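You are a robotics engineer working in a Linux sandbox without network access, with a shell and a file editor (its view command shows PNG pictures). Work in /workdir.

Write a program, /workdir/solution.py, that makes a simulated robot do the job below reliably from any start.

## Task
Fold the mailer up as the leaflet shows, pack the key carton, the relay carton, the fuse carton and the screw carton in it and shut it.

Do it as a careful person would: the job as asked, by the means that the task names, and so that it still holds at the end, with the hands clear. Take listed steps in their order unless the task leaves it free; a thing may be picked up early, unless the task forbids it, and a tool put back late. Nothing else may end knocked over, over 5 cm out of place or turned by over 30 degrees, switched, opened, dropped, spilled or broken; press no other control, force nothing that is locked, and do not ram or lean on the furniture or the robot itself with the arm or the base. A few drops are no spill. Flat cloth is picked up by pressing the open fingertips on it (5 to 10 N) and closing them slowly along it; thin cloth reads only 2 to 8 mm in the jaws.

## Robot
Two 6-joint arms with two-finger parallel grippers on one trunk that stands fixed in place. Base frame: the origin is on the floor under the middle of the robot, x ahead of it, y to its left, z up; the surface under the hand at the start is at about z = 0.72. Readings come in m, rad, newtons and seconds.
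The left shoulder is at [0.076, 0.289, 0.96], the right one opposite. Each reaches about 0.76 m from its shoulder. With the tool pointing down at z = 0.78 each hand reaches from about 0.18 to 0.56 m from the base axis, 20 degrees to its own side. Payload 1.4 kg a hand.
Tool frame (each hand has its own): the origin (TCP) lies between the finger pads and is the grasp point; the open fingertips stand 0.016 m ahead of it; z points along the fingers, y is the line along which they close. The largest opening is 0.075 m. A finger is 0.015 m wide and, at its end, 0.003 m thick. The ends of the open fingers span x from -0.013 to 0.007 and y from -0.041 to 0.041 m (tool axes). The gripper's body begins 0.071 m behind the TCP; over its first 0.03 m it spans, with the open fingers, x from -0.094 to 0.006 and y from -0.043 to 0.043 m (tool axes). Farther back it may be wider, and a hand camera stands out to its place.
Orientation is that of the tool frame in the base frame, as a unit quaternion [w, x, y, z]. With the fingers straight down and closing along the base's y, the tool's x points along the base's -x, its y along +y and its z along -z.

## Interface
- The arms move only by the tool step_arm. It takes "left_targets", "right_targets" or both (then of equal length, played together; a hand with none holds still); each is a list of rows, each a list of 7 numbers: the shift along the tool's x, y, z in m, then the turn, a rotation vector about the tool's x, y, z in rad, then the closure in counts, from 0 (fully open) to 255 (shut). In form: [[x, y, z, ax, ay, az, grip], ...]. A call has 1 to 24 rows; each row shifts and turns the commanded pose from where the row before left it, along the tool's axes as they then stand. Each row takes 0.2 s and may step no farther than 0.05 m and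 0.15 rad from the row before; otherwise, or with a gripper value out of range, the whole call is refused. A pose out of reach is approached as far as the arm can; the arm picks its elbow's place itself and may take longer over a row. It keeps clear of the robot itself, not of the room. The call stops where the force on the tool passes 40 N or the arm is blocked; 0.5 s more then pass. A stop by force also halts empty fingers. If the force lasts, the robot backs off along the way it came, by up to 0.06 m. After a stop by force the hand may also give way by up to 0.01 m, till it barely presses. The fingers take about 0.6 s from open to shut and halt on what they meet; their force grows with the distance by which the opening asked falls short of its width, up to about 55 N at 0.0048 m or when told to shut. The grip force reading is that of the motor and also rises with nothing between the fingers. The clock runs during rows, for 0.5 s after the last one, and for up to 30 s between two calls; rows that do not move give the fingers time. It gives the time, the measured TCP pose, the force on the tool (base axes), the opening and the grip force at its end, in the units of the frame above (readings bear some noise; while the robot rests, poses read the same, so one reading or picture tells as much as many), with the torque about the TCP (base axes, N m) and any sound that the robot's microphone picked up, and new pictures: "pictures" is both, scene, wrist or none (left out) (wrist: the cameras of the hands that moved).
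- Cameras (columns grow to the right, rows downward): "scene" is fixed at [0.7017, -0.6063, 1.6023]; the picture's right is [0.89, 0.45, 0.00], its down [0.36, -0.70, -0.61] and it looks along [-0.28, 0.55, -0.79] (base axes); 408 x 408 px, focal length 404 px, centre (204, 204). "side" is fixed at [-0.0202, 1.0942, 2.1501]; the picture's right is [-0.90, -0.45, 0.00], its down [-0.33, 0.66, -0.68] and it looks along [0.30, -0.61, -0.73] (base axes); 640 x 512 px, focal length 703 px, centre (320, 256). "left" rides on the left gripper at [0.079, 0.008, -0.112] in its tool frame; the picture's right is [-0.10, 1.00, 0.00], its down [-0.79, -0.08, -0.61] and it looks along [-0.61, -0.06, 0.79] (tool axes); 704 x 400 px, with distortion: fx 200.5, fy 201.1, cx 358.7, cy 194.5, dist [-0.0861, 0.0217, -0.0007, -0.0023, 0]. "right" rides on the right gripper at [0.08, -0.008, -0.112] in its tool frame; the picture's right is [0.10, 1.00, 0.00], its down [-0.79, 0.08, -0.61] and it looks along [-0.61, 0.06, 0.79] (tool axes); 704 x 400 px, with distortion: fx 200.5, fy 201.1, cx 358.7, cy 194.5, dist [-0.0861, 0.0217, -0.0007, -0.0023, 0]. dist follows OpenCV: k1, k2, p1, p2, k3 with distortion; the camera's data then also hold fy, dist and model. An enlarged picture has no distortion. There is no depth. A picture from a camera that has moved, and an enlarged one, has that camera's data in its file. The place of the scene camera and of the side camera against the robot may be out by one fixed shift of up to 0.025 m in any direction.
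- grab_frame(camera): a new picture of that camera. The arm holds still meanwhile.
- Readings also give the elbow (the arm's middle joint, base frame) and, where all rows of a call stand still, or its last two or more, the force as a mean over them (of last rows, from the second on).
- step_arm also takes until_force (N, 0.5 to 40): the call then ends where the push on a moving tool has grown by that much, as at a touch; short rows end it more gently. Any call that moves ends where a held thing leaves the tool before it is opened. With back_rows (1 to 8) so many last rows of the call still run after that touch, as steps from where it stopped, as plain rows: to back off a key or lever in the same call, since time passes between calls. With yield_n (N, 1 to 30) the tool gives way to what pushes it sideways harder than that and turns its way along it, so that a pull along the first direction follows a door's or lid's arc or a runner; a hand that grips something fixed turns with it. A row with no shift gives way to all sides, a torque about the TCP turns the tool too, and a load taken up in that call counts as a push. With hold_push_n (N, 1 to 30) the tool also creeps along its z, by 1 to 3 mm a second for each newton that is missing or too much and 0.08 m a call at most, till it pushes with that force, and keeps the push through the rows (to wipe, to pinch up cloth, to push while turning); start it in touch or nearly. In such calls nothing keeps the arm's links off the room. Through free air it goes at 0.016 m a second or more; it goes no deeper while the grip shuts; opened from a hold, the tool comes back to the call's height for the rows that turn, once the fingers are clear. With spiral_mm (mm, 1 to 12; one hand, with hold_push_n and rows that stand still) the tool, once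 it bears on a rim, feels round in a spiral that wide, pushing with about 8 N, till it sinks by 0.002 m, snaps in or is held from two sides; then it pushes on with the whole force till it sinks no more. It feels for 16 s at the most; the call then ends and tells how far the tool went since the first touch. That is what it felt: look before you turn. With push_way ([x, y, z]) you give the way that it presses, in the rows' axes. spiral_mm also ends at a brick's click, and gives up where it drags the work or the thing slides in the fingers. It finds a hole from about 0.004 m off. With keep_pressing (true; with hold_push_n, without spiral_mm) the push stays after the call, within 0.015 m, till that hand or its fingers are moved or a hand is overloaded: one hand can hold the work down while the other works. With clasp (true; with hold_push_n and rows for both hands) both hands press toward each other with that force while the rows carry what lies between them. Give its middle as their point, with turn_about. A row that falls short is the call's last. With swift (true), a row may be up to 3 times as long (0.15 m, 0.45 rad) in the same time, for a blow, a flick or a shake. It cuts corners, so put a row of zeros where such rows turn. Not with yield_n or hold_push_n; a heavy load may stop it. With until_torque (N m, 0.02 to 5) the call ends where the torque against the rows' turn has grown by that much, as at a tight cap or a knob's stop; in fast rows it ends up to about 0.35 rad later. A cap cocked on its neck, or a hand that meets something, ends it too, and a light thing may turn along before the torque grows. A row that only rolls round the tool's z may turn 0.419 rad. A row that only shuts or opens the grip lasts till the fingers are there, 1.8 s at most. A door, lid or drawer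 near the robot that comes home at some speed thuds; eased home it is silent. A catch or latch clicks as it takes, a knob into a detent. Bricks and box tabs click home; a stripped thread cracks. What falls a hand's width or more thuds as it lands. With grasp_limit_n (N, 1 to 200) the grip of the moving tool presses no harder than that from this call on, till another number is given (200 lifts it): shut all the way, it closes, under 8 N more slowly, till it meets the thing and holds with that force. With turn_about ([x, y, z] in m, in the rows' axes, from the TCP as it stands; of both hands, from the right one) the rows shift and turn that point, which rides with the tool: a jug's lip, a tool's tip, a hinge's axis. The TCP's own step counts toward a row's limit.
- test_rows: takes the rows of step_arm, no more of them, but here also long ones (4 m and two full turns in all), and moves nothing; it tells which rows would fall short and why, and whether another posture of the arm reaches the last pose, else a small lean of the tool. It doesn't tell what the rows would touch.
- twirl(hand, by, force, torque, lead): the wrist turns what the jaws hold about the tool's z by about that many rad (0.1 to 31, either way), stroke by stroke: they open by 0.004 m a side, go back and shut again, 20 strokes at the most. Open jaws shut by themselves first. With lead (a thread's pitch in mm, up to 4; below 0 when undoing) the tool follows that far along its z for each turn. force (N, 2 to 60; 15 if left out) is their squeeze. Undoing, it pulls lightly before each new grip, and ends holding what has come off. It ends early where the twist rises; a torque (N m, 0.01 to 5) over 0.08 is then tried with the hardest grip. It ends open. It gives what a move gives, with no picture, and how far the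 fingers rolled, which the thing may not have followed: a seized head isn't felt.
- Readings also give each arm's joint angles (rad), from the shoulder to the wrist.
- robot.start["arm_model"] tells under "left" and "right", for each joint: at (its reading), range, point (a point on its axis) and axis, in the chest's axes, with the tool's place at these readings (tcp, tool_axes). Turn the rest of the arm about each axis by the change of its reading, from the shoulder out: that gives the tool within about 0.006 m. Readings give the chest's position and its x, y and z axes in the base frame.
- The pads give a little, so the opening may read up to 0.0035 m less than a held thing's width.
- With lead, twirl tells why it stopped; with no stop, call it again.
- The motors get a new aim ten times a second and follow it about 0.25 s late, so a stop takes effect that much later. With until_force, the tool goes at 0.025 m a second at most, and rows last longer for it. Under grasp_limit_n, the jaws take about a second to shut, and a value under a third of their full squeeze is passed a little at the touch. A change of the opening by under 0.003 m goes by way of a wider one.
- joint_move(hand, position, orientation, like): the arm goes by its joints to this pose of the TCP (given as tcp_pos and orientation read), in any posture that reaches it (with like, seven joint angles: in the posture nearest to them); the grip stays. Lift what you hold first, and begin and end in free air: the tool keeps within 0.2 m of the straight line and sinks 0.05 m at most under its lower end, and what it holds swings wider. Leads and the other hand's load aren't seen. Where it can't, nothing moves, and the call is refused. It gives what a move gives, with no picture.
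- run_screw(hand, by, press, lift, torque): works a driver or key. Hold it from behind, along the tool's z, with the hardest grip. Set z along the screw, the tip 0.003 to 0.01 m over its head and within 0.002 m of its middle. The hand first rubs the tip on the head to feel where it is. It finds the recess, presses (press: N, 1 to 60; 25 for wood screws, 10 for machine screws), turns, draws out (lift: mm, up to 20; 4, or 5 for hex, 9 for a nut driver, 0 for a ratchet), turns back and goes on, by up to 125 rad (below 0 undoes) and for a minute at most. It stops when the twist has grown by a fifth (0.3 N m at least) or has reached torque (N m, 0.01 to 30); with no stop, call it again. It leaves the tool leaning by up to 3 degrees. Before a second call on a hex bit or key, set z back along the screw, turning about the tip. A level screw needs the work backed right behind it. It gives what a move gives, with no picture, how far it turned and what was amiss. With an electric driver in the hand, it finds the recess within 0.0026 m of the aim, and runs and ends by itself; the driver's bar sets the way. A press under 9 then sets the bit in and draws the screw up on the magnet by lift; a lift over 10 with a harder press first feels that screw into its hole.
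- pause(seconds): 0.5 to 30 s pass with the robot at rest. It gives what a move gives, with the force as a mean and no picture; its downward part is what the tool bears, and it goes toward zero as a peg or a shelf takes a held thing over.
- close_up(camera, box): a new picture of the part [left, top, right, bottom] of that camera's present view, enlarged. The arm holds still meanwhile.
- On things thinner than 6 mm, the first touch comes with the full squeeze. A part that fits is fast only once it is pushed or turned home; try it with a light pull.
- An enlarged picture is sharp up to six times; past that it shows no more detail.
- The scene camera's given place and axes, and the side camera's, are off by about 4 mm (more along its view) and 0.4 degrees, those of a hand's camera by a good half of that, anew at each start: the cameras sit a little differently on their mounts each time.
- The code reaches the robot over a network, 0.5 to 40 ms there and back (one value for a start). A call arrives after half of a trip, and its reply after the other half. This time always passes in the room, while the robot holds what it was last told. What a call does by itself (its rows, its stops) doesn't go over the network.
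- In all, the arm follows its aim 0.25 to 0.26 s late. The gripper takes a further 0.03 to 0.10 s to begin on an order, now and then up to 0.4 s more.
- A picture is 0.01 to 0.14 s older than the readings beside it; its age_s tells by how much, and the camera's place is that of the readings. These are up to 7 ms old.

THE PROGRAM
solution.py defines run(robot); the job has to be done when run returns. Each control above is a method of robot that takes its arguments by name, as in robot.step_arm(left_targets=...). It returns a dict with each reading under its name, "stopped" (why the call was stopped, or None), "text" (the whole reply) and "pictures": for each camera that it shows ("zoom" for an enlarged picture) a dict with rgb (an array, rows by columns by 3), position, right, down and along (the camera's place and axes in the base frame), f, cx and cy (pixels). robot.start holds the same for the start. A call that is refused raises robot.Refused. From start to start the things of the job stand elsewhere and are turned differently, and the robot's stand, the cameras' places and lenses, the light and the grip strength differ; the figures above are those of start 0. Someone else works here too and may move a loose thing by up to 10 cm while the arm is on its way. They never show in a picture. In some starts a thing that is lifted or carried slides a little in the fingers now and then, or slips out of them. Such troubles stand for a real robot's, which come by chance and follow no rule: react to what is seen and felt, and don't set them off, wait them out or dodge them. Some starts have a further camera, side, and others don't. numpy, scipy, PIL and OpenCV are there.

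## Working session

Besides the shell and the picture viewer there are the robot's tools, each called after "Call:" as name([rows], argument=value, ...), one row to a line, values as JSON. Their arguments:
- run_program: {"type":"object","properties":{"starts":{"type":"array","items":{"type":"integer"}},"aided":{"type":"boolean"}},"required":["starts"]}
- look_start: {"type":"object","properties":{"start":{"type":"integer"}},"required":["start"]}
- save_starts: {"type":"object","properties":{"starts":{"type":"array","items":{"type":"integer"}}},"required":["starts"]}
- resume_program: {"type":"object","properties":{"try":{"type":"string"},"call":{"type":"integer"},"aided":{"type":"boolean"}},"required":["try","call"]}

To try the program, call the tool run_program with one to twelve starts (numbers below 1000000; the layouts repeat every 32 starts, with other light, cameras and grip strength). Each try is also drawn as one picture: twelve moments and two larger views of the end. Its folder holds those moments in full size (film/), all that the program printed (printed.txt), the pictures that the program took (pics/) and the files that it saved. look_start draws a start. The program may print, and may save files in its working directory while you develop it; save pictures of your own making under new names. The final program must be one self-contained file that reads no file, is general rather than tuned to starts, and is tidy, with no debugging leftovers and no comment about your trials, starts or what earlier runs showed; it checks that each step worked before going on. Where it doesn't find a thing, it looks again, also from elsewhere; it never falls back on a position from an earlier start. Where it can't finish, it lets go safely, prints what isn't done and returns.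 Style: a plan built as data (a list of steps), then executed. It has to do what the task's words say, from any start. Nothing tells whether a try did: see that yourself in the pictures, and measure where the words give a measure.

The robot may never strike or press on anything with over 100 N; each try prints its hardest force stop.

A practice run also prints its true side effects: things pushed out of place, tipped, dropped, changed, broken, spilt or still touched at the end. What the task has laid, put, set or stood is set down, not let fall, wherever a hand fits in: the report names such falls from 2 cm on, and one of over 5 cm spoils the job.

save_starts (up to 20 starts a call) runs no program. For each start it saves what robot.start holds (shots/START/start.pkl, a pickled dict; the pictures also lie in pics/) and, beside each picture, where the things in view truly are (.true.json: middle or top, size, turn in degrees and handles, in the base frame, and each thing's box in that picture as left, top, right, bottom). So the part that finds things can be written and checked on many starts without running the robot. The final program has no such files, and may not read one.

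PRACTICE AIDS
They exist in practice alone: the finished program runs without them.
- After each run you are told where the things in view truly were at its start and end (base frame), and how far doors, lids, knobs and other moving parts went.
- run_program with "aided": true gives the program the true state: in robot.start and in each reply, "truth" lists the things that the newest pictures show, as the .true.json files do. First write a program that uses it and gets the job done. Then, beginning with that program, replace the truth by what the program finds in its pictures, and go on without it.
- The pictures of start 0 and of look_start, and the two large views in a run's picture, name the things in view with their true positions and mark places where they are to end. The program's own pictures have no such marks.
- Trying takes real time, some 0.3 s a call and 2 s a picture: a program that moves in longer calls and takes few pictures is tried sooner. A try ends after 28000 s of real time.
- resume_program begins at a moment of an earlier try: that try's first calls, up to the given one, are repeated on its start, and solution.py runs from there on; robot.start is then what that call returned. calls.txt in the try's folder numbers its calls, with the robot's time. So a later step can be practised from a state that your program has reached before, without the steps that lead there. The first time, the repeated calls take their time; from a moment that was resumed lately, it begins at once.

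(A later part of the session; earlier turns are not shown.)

View /workdir/v/a.png

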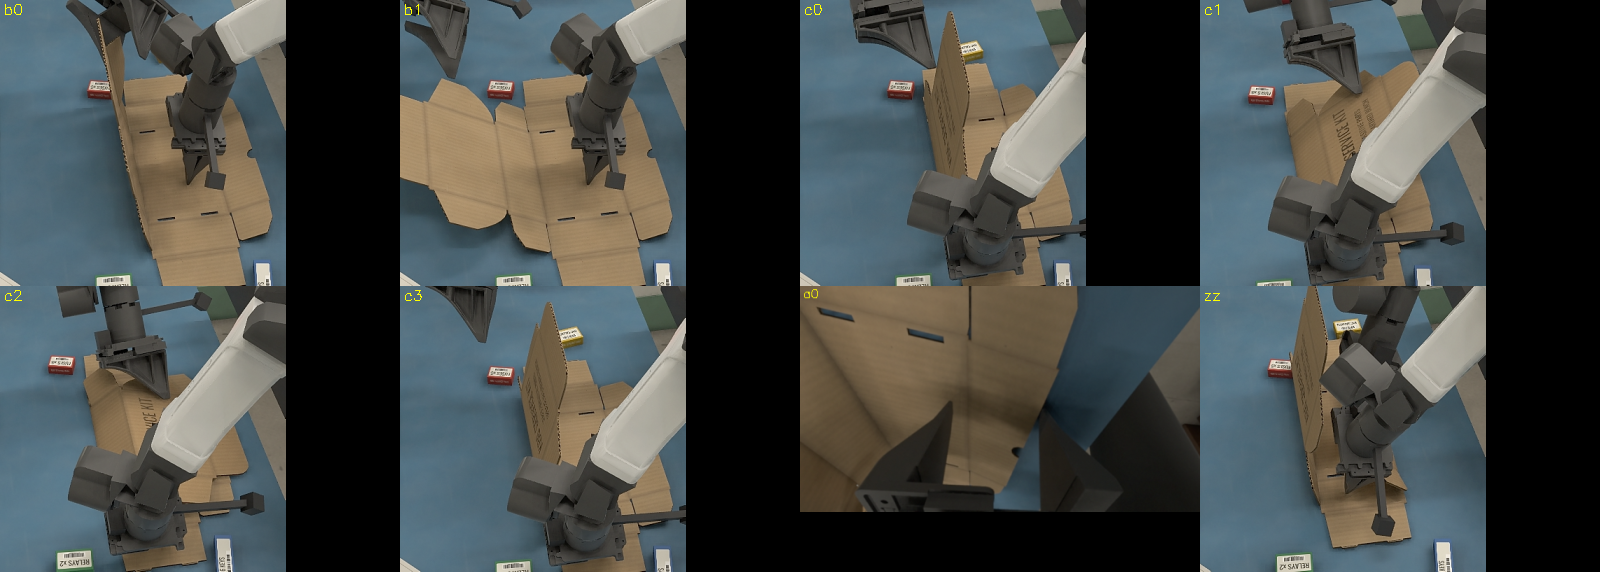

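```bash
cd /workdir; grep -H -E "F=1[2-9][0-9]|[fb]e=-[1-9][0-9]|B=1[2-9]" runs/*/log.txt | cut -c1-170; grep -h -B3 -A3 -E "F=14[0-9]" runs/02[0-2]*/log.txt | cut -c1-150; grep -H -o -E "[a-z]+=-[1-9][0-9]" runs/*/log.txt | sort -u | head -20; grep -n -i "stopped\|passed" runs/051_start28/full.txt | tail -3 | cut -c1-600
```

```text
runs/021_start28/log.txt:    z12a F=138 lfe=-6 rfe=-6 M[-3,0,1],1,0
runs/021_start28/log.txt:    z13a F=147 lfe=-27 rfe=-27 M[-3,0,1],1,0
runs/021_start28/log.txt:    z13b F=95 lfe=-12 rfe=-12 M[-3,0,1],1,0
runs/021_start28/log.txt:    z2 F=93 lfe=-12 rfe=-12 M[-3,1,1],1,0
runs/022_start28/log.txt:    z00 F=80 lfe=-12 rfe=-12 M[-3,1,1],1,0
runs/022_start28/log.txt:    z01 F=80 lfe=-12 rfe=-12 M[-2,1,1],1,0
runs/022_start28/log.txt:    z02 F=94 lfe=-12 rfe=36 M[-3,1,1],1,0
runs/022_start28/log.txt:    z03 F=94 lfe=-12 rfe=37 M[-3,1,1],1,0
runs/022_start28/log.txt:    z04 F=93 lfe=-12 rfe=43 rwt=1 M[-3,1,1],1,0
runs/022_start28/log.txt:    z05 F=79 lfe=-12 rfe=172 rwt=1 M[-3,1,2],1,0
runs/022_start28/log.txt:    z06 F=70 lfe=-12 rfe=91 M[-3,1,1],1,0
runs/022_start28/log.txt:    z07 F=70 lfe=-12 rfe=-4 M[-3,1,1],1,0
runs/022_start28/log.txt:    z08 F=70 lfe=-12 rfe=29 M[-3,1,1],1,0
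runs/022_start28/log.txt:    z09 F=66 lfe=-12 rfe=-9 M[-3,0,1],1,0
runs/022_start28/log.txt:    z10 F=67 lfe=-12 rfe=16 M[-3,0,1],1,0
runs/024_start28/log.txt:    z3 B=18 lid=7 rlw=34 M[-4,0,1],1,0
runs/024_start28/log.txt:    zb B=136 lbe=-3 lid=-55 rbe=-3 rlw=20 M[-7,5,1],5,0
runs/026_start28/log.txt:goal 65 peak 67.2 rest 67.9 F [3.4 0.1 1.5] F=68 lfe=-12 rfe=-12 M[-2,0,1],1,0
runs/026_start28/log.txt:goal 50 peak 64.1 rest 67.5 F [ 2.9 -0.3  2.5] F=68 lfe=-12 rfe=-12 M[-2,0,1],1,0
runs/026_start28/log.txt:goal 30 peak 55.5 rest 64.4 F [4.  0.4 6.4] F=64 lfe=-10 rfe=-10 M[-2,-1,1],1,0
runs/026_start28/log.txt:goal 80 peak 93.5 rest 79.8 F [-0.4  0.2  0. ] F=80 lfe=-10 rfe=-10 M[-2,-1,1],1,0
runs/026_start28/log.txt:goal 100 peak 109.7 rest 79.8 F [-2.6 -0.8 -0.5] F=80 lfe=-10 rfe=-10 M[-2,-1,1],1,0
runs/026_start28/log.txt:goal 120 peak 125.1 rest 79.8 F [-3.4  0.3  1.1] F=80 lfe=-10 rfe=-10 M[-2,-1,1],1,0
runs/026_start28/log.txt:goal 138 peak 138.9 rest 79.7 F [-4.   0.9  2.6] F=80 lfe=-12 rfe=-12 M[-2,0,1],1,0
runs/026_start28/log.txt:goal 45 peak 59.7 rest 67.5 F [ 3.9 -0.2  2.9] F=68 lfe=-12 rfe=-12 M[-2,-1,1],1,0
runs/026_start28/log.txt:goal 138 peak 138.4 rest 79.8 F [-3.4  0.3  2.4] F=80 lfe=-12 rfe=-12 M[-2,-1,1],1,0
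runs/026_start28/log.txt:goal 138 peak 138.6 rest 79.8 F [-3.2  0.5  2.4] F=80 lfe=-12 rfe=-12 M[-2,-1,1],1,0
runs/027_start28/log.txt:    z0 B=-1 F=80 lfe=-12 rfe=-12 M[-5,1,2],2,0
runs/027_start28/log.txt:    z1 B=-1 F=80 lfe=-12 rlw=27 M[-5,1,2],2,0
runs/027_start28/log.txt:    z2 F=80 lfe=-12 rfe=-12 M[-5,1,2],2,0
runs/027_start28/log.txt:    z3 F=80 lfe=-12 rfe=-12 M[-5,1,2],2,0
runs/027_start28/log.txt:    z4 F=80 lfe=-12 rfe=-12 M[-5,1,2],2,0
runs/027_start28/log.txt:    z5 lfe=-12 rlw=27 M[-5,1,2],2,0
runs/027_start28/log.txt:    z6 lfe=-12 rlw=27 M[-5,1,2],2,0
runs/027_start28/log.txt:    z7 lfe=-12 rlw=27 M[-5,1,2],2,0
runs/028_start28/log.txt:    y0 F=80 lfe=-12 rlw=9 M[-3,0,1],1,0
runs/028_start28/log.txt:    y1 F=80 lfe=-12 rlw=9 M[-3,0,1],1,0
runs/028_start28/log.txt:    z0 B=-1 F=80 lbe=1 lfe=-12 rfe=-12 M[-3,-2,2],1,0
runs/028_start28/log.txt:    z1 B=-1 F=80 lbe=1 lfe=-12 rlw=31 M[-3,-2,2],1,0
runs/028_start28/log.txt:    z2 F=80 lbe=1 lfe=-12 rfe=-12 M[-3,-2,2],1,0
runs/028_start28/log.txt:    z3 F=80 lbe=1 lfe=-12 rfe=-12 M[-3,-2,2],1,0
runs/028_start28/log.txt:    z4 F=80 lbe=1 lfe=-12 rfe=-12 M[-3,-2,2],1,0
runs/028_start28/log.txt:    z5 lbe=1 lfe=-12 rlw=31 M[-3,-2,2],1,0
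runs/028_start28/log.txt:    z6 lbe=1 lfe=-12 rlw=31 M[-3,-2,2],1,0
runs/028_start28/log.txt:    z7 lbe=1 lfe=-12 rlw=31 M[-3,-2,2],1,0
runs/029_start28/log.txt:    y58 F=80 lfe=-12 rlw=9 M[-3,0,1],1,0
runs/029_start28/log.txt:    y65 F=80 lfe=-12 rlw=9 M[-3,0,1],1,0
runs/029_start28/log.txt:    y85 F=80 lfe=-12 rlw=18 M[-3,0,1],1,0
runs/029_start28/log.txt:    z05 B=2 F=80 lfe=-12 rlw=24 M[-3,0,1],1,0
runs/029_start28/log.txt:    z10 B=5 F=80 lfe=-12 lid=2 rlw=27 M[-3,0,1],1,0
runs/029_start28/log.txt:    z20 B=11 F=80 lfe=-12 lid=4 rlw=33 M[-3,0,1],1,0
runs/029_start28/log.txt:    z30 B=19 F=80 lfe=-12 lid=7 rlw=33 M[-3,0,1],1,0
runs/029_start28/log.txt:    z45 B=34 F=80 lfe=-12 lid=7 rlw=32 M[-3,0,1],1,0
runs/029_start28/log.txt:    z60 B=51 F=80 lfe=-12 lid=7 rlw=31 M[-3,0,1],1,0
runs/030_start28/log.txt:    z0 B=84 F=80 lfe=-12 lid=7 rlw=24 M[-3,0,1],1,0
runs/030_start28/log.txt:    z1 B=38 F=80 lfe=-12 lid=1 rlw=17 M[-3,0,1],1,0
runs/030_start28/log.txt:    z2 B=89 lbe=-1 lfe=-12 liw=1 low=-1 lid=-12 rlw=26 M[-6,-20,2],-4,0
runs/030_start28/log.txt:    z3 B=100 lbe=-1 lfe=-12 lid=-60 rbe=-1 rlw=27 M[-18,-51,1],-15,0
runs/030_start28/log.txt:    z4 B=102 lbe=-1 lfe=-12 lid=-68 rbe=-1 rlw=22 M[-35,-77,2],-25,0
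runs/030_start28/log.txt:    z5 B=60 lfe=-12 lid=-36 rlw=15 M[-35,-74,2],-24,0
runs/030_start28/log.txt:    z6 F=74 lfe=-12 lid=-38 rlw=15 M[-35,-74,1],-24,0
runs/030_start28/log.txt:    z7 F=74 lfe=-12 lid=-38 rlw=15 M[-35,-74,1],-24,0
runs/031_start28/log.txt:    z1 B=34 lbe=1 lfe=-12 liw=2 low=4 lwt=1 rlw=19 M[-4,0,16],1,7
runs/031_start28/log.txt:    z2 B=29 lbe=-1 lfe=-12 liw=2 lwt=-1 rlw=15 row=1 M[-3,0,2],1,0
runs/031_start28/log.txt:    z3 F=79 lbe=-1 lfe=-12 liw=1 lwt=-1 rfe=-12 row=1 rwt=-1 M[-3,0,2],1,0
runs/031_start28/log.txt:    z4 F=79 lbe=-1 lfe=-12 liw=1 lwt=-1 rfe=-12 riw=-1 row=1 rwt=-1 M[-3,0,2],1,0
runs/031_start28/log.txt:    z5 B=29 lbe=-1 lfe=-12 liw=1 lwt=-1 rlw=15 M[-3,0,2],1,0
runs/031_start28/log.txt:    z6 lbe=-1 lfe=-12 liw=1 lwt=-1 riw=-1 rlw=15 row=1 rwt=-1 M[-3,0,2],1,0
runs/031_start28/log.txt:    z7 lbe=-1 lfe=-12 liw=1 lwt=-1 riw=-1 rlw=15 row=1 rwt=-1 M[-3,0,2],1,0
runs/032_start28/log.txt:    z0 B=92 F=80 lfe=-12 rlw=42 tuck=-2 M[-2,-3,1],-0,0
runs/032_start28/log.txt:    z1 B=39 F=80 lfe=-12 lid=1 rlw=18 M[-2,-3,1],-0,0
runs/032_start28/log.txt:    z20 F=80 lfe=-12 rlw=18 M[-2,-3,1],-0,0
runs/032_start28/log.txt:    z21 B=29 F=80 lfe=-12 rbe=171 rlw=18 M[-2,-3,1],-0,0
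runs/032_start28/log.txt:    z22 F=80 lfe=-12 rbe=88 rfe=-12 M[-2,-3,1],-0,0
runs/032_start28/log.txt:    z30 B=30 F=80 lfe=-12 rfe=-12 M[-2,-3,1],-0,0
runs/032_start28/log.txt:    zz B=30 F=71 lfe=-12 rbe=88 rfe=127 M[-2,-3,1],-0,0
runs/033_start28/log.txt:    z30 B=30 F=80 lfe=-12 rfe=-12 M[-4,0,1],1,0
runs/033_start28/log.txt:    z31 B=30 F=68 lfe=-12 rfe=168 M[-4,0,1],1,0
runs/033_start28/log.txt:    z32 F=68 lfe=-12 rbe=88 rfe=88 M[-4,0,1],1,0
runs/033_start28/log.txt:    z4 B=30 F=68 lfe=-12 rbe=88 rfe=88 M[-4,0,1],1,0
runs/033_start28/log.txt:    z60 B=28 F=68 lfe=-12 rbe=88 rfe=88 M[-4,0,1],1,0
runs/043_start28/log.txt:    db0 B=16 F=5 lbe=-1 low=1 rbe=84 M[-3,-1,1],1,0
runs/043_start28/log.txt:    db1 B=17 F=5 lbe=163 low=1 rbe=84 M[-3,-1,1],1,0
runs/051_start28/log.txt:    c2 lbe=-12 lfe=1 liw=1 lwt=-1 lid=54 rlw=11 M[-3,0,1],1,0
runs/051_start28/log.txt:    zz B=78 F=142 lbe=-1 lfe=-13 liw=1 lwt=1 lid=26 rfe=-12 M[44,9,1],1,0
back t=82.5 R[61,-77,49] e[1,-1,0] F[-1,0,0] 
    z12b F=74 lfe=-1 rfe=-1 M[-3,0,1],1,0
to170 t=85.8 R[59,-16,29] e[-1,-4,18] F[0,-4,18] 
    z13a F=147 lfe=-27 rfe=-27 M[-3,0,1],1,0
back t=88.3 R[62,-59,49] e[2,-5,-1] F[-1,0,-2] 
    z13b F=95 lfe=-12 rfe=-12 M[-3,0,1],1,0
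    z2 F=93 lfe=-12 rfe=-12 M[-3,1,1],1,0
runs/021_start28/log.txt:lfe=-12
runs/021_start28/log.txt:lfe=-27
runs/021_start28/log.txt:rfe=-12
runs/021_start28/log.txt:rfe=-27
runs/022_start28/log.txt:lfe=-12
runs/022_start28/log.txt:rfe=-12
runs/024_start28/log.txt:lid=-10
runs/024_start28/log.txt:lid=-55
runs/025_start28/log.txt:lid=-22
runs/026_start28/log.txt:lfe=-10
runs/026_start28/log.txt:lfe=-12
runs/026_start28/log.txt:rfe=-10
runs/026_start28/log.txt:rfe=-12
runs/027_start28/log.txt:lfe=-12
runs/027_start28/log.txt:rfe=-12
runs/028_start28/log.txt:lfe=-12
runs/028_start28/log.txt:rfe=-12
runs/029_start28/log.txt:lfe=-12
runs/030_start28/log.txt:lfe=-12
runs/030_start28/log.txt:lid=-12
925:stopped in row 18 (right hand): the force on the tool passed its limit at 43 N (the readings are from after the stop); the commanded pose is now the measured one
```

```bash
cd /workdir; ls; ls dev src; wc -l dev/*.py src/*.py; cat dev/ops.py
```

```text
dev
pics
runs
shots
solution.py
src
start0
v
dev:
__pycache__
arm.py
base.py
c1.py
cal.pkl
cal10.pkl
cal27.pkl
calfit.py
chk.py
dry.py
e1.py
exp.py
exp2.py
fitkp.py
fric.py
geo.py
layouts.py
lib.py
mkcal.py
model.py
mont.py
ops.py
ops_old.py
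ortho.py
pnp0.py
sets.pkl
show.sh
summ.py
t1.py
t2.py
t3.py
t4.py
t5.py
t6.py
t7.py
t8.py
t9.py

src:
p1_geom.py
p2_arm.py
p3_mailer.py
p4_see.py
p6_rig.py
    36 dev/arm.py
    56 dev/base.py
    10 dev/c1.py
    27 dev/calfit.py
    67 dev/chk.py
    72 dev/dry.py
    37 dev/e1.py
    79 dev/exp.py
    75 dev/exp2.py
    13 dev/fitkp.py
    17 dev/fric.py
    27 dev/geo.py
    26 dev/layouts.py
    78 dev/lib.py
    16 dev/mkcal.py
    70 dev/model.py
    14 dev/mont.py
    89 dev/ops.py
   193 dev/ops_old.py
    18 dev/ortho.py
    34 dev/pnp0.py
    13 dev/summ.py
    15 dev/t1.py
    53 dev/t2.py
    12 dev/t3.py
     5 dev/t4.py
    18 dev/t5.py
    13 dev/t6.py
    13 dev/t7.py
    19 dev/t8.py
    18 dev/t9.py
    77 src/p1_geom.py
   102 src/p2_arm.py
    76 src/p3_mailer.py
   171 src/p4_see.py
    81 src/p6_rig.py
  1740 total
from lib import *
I=np.interp
N=leaning(0,0,90)
HN={1:'right',-1:'left'}
def on(panel,p,**ang): return apply(panel_frames({k.replace('_',' '):v for k,v in ang.items()})[panel],p)
def resume(robot,f,n):
    return X(robot,glob.glob(f'/workdir/runs/{f}*/c{n}.st')[0])
def ori(side,front=0,fin=90): return turn((0,1,0),side)@turn((1,0,0),front)@leaning(0,0,fin)
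FLIP=np.diag([-1.,1,1]); FY=np.diag([1.,-1,1])
def mir(w):
    w=dict(w)
    if w['p'] is not None: w['p']=FLIP@np.array(w['p'],float)
    if w['R'] is not None: w['R']=FLIP@w['R']@FY
    if w['tip'] is not None: w['tip']=FY@np.array(w['tip'],float)
    w['push']=FLIP@w['push']; return w
def A(x,s,W=None,O=None,tag='',**k):
    f=lambda P: None if P is None else [w if s>0 else mir(w) for w in (P if isinstance(P,list) else [P])]
    if not x.go(*((f(O),f(W)) if s>0 else (f(W),f(O))),tag=tag,**k):
        x.zoom('zz',(0,30,40),80); raise Trouble('stopped')
def holdpath(p,R,f=20,z=90,tip=TIP): return [to((*p,z),R,opening=0,tip=tip),to((*p,15),speed=20),to((*p,2),push=(0,0,-2),speed=4),to((*p,2),push=(0,0,-2)),to((*p,2),push=(0,0,-f))]
def here(x,s): return x.tip(HN[s],x.arms[HN[s]].aim)*(s,1,1)
def unhold(x,s,z=90):
    p=here(x,-s)*(-1,1,1); return [to(p),to((p[0],p[1],z),speed=25)]
def ang(x,n):
    n={'front':'front wall','back':'back wall','tuck':'tuck flap'}.get(n,n)
    return x.th['mailer '+n]['now']
def pic(x,s,name,box=(200,40,520,280)): x.wz(name,HN[s],box)
def TM(x): m=x.th['mailer']; return flat_frame(*np.array(m['centre'][:2])*1e3,m['yaw'])
def anchor(x): x.D=x.M@inv(TM(x))
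def follow(x): x.M=x.D@TM(x)
def fix(x,s,tag=''):
    v=x.look(HN[s])[0]; T,info,n=fit_flat(v,x.M,getattr(x,'flat',NAMES)); M=v.pose@T; d=untwist(inv(x.M)@M); tip=x.tip(HN[s])
    x.p('    fix',tag,n,'at tip',np.round(apply(inv(x.M)@M,tip)-tip,1),np.round(np.degrees(d[3:]),1),x.angles())
    if n>50 and np.abs(d[3:5]).max()<.05: x.M=M
    x.save()
def meas(x,s,tag=''):
    a=x.arms[HN[s]]; v=x.look(HN[s])[0]; T,info,n=fit_flat(v,x.M,getattr(x,'flat',NAMES)); H=inv(T)@inv(a.mount); g=a.gap/2
    x.p('    meas',tag,n,np.round(apply(H,[(1,-g,16),(1,g,16)]),1).tolist(),x.angles())
def pinch(x,s,p,out,R0,tx=1,end=-25,near=36.5,help=6,P=11,tilt=1.6,F=20,gap=75,look=False,spin=.12,slow=True):
    """p: where the near finger's inner face goes"""
    R=lambda t: turn((-sin(out),cos(out),0),t)@R0
    sy=np.sign(R0[:2,1]@[cos(out),sin(out)]); u=np.array([cos(out),sin(out),0]); D=np.array((0,0,-F))-u*help; M=x.M; p=np.array(p)-1.5*u[:2]
    A(x,s,to((*p,35),R(tilt),opening=gap,tip=(tx,-(gap/2+1.5)*sy,16)),tag='over',wait=2); fix(x,s)
    A(x,s,[to((*p,9),speed=10),to((*p,2.5),push=(0,0,-1),speed=3),to((*p,2.5),push=(0,0,-5)),to((*p,2),push=(0,0,-12)),to((*p,2),push=D)],tag='press',wait=2)
    if look: meas(x,s)
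    A(x,s,to((*p,2),push=D,opening=0),tag='pinch',wait=1,grasp_limit_n=P)
    if look: meas(x,s)
    t=(tx,-(near+(gap-75)/2)*sy,16)
    if slow: A(x,s,[to((*p,2),R(-2.5),push=D,tip=t)],spin=.008,tag='roll')
    A(x,s,to((*p,2),R(end),push=D,tip=t),spin=spin,tag='roll',wait=0)
    held=x.arms[HN[s]].gap>50
    A(x,s,to((*p,3),push=(0,0,-10),opening=75),tag='open',wait=3,grasp_limit_n=200)
    A(x,s,[to(np.array((*p,20))+u*3,speed=12),to((*p,60),R(0))],tag='up'); x.M=M
    if not held: raise Trouble('slipped')

def Rs(lean,hd=0,rho=0): return turn((1,0,0),rho)@turn((0,0,1),hd)@turn((0,1,0),lean)@N
def back_wall(x,s,tag='b',hold=((-25,-12),ori(-14,10,0))):
    A(x,s,to((120,120,110),leaning(25,90,90),tip=TIP),to((-130,0,130),ori(-15)),tag='to')
    pinch(x,s,(76,197),0,leaning(30,90,90),tx=6,end=-26,F=18,P=10,look=True)
    A(x,s,to((165,190,50),Rs(55,-20),tip=(1,-39,16),opening=75),holdpath(*hold),tag='hold',wait=2)
    A(x,s,[to((165,190,30)),to((160,190,3),speed=6)],tag='down',wait=2)
    A(x,s,[to((97,190,3),push=(-1,0,0),speed=3)],tag='in')
    def b(th,f=1.5,X=97): return to(on('back',(X,190,-2),back=th),Rs(55+th/10,min(0,-20+th/5),th*.55),push=(0,-f*sin(th),f*cos(th)))|dict(ang=dict(back=th))
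    A(x,s,[b(a) for a in(10,20,30,45,60,72,82)],speed=12,tag='90'); x.zoom(tag+'0',(0,60,60),80)
    A(x,s,[b(a,0) for a in(70,55,40,30)]+[to(on('back',(190,190,-8),back=30))],speed=25,tag='back'); x.zoom(tag+'1',(0,60,60),80); follow(x)
def back_over(x,s,tag='c'):
    def b(th,f=2,X=75,off=3):
        return to(on('back',(X,61.5+I(th,(135,170),(145,120)),-off),back=th),Rs(I(th,(25,90,130,170),(58,58,50,35)),I(th,(25,60,90),(-25,-5,8))),push=(0,-f*sin(th),f*cos(th)),tip=TIP,opening=0)|dict(ang=dict(back=max(th,35)))
    A(x,s,b(15,0,175),unhold(x,s,30)+holdpath((-178,-15),ori(-25,0),z=30),tag='hold',wait=2)
    A(x,s,b(15,0,90),tag='under',speed=15)
    A(x,s,[b(a,I(a,(30,90),(0,2))) for a in(35,50,65,80,95)],speed=15,tag='95'); x.zoom(tag+'0',(0,60,60),80)
    A(x,s,[b(a) for a in(110,125,140)],speed=15,tag='140'); x.zoom(tag+'1',(0,0,60),80)
    A(x,s,[b(a,3) for a in(155,168,178)],speed=10,tag='178',wait=2); x.zoom(tag+'2',(0,0,30),80)
    A(x,s,[b(a,0) for a in(165,150,135,120,105,90,78)]+[to((150,125,125),Rs(40,-25))],speed=22,tag='back'); x.zoom(tag+'3',(0,60,60),80); follow(x)
    x.ang=dict(back=88); x.flat=[n for n in x.flat if not any(k in n for k in('back','lid','tuck','wing'))]
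def front_pinch(x,s):
    A(x,s,to((40,-50,100),leaning(0,0,180),tip=TIP),to((-190,-20,130),N,tip=TIP),tag='to')
    pinch(x,s,(40,-50),-90,leaning(0,0,180),end=-35,near=35)
    x.flat=[n for n in NAMES if 'front' not in n]
def front_wall(x,s,tag='a',hold=((-85,28),ori(-28,14,0))):
    A(x,s,[to((200,-60,150),N,tip=TIP),to((82,-130,100),ori(15,12,180),tip=(1,37.5,16),opening=75)],unhold(x,s,100),tag='to')
    A(x,s,to((82,-134,40)),holdpath(*hold),tag='hold',wait=2)
    A(x,s,to((82,-130,4),speed=8),tag='low'); pic(x,s,tag+'0')
    def arc(a,f=3.5,rad=0):
        P=np.array([-63*cos(a)+2,63*sin(a)-12]) if a<=90 else np.array([-50*cos(a)-1.4*sin(a),1.4+50*sin(a)-1.4*cos(a)]); g=I(a,(120,165),(75,30))
        return to((82,-61.5+P[0],P[1]),ori(15,I(a,(105,150),(12,22)),180),push=(0,f*sin(a)+rad*cos(a),f*cos(a)-rad*sin(a)),opening=g,tip=(1,g/2,16))|dict(ang=dict(front=max(a,15)))
    A(x,s,[arc(15,0,5),arc(25,3,4),arc(35,3,3),arc(45,3.5,2),arc(55),arc(65)],speed=5,tag='65')
    A(x,s,[arc(a,I(a,(90,170),(4,8))) for a in(80,90,105,120,135,150,165,176)],speed=8,tag='176',wait=2); pic(x,s,tag+'1')
    A(x,s,[arc(a,0) for a in(165,150,135,120,100,80)]+[to((82,-95,49)),to((82,-95,110))],speed=12,tag='back'); pic(x,s,tag+'2'); follow(x)
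```

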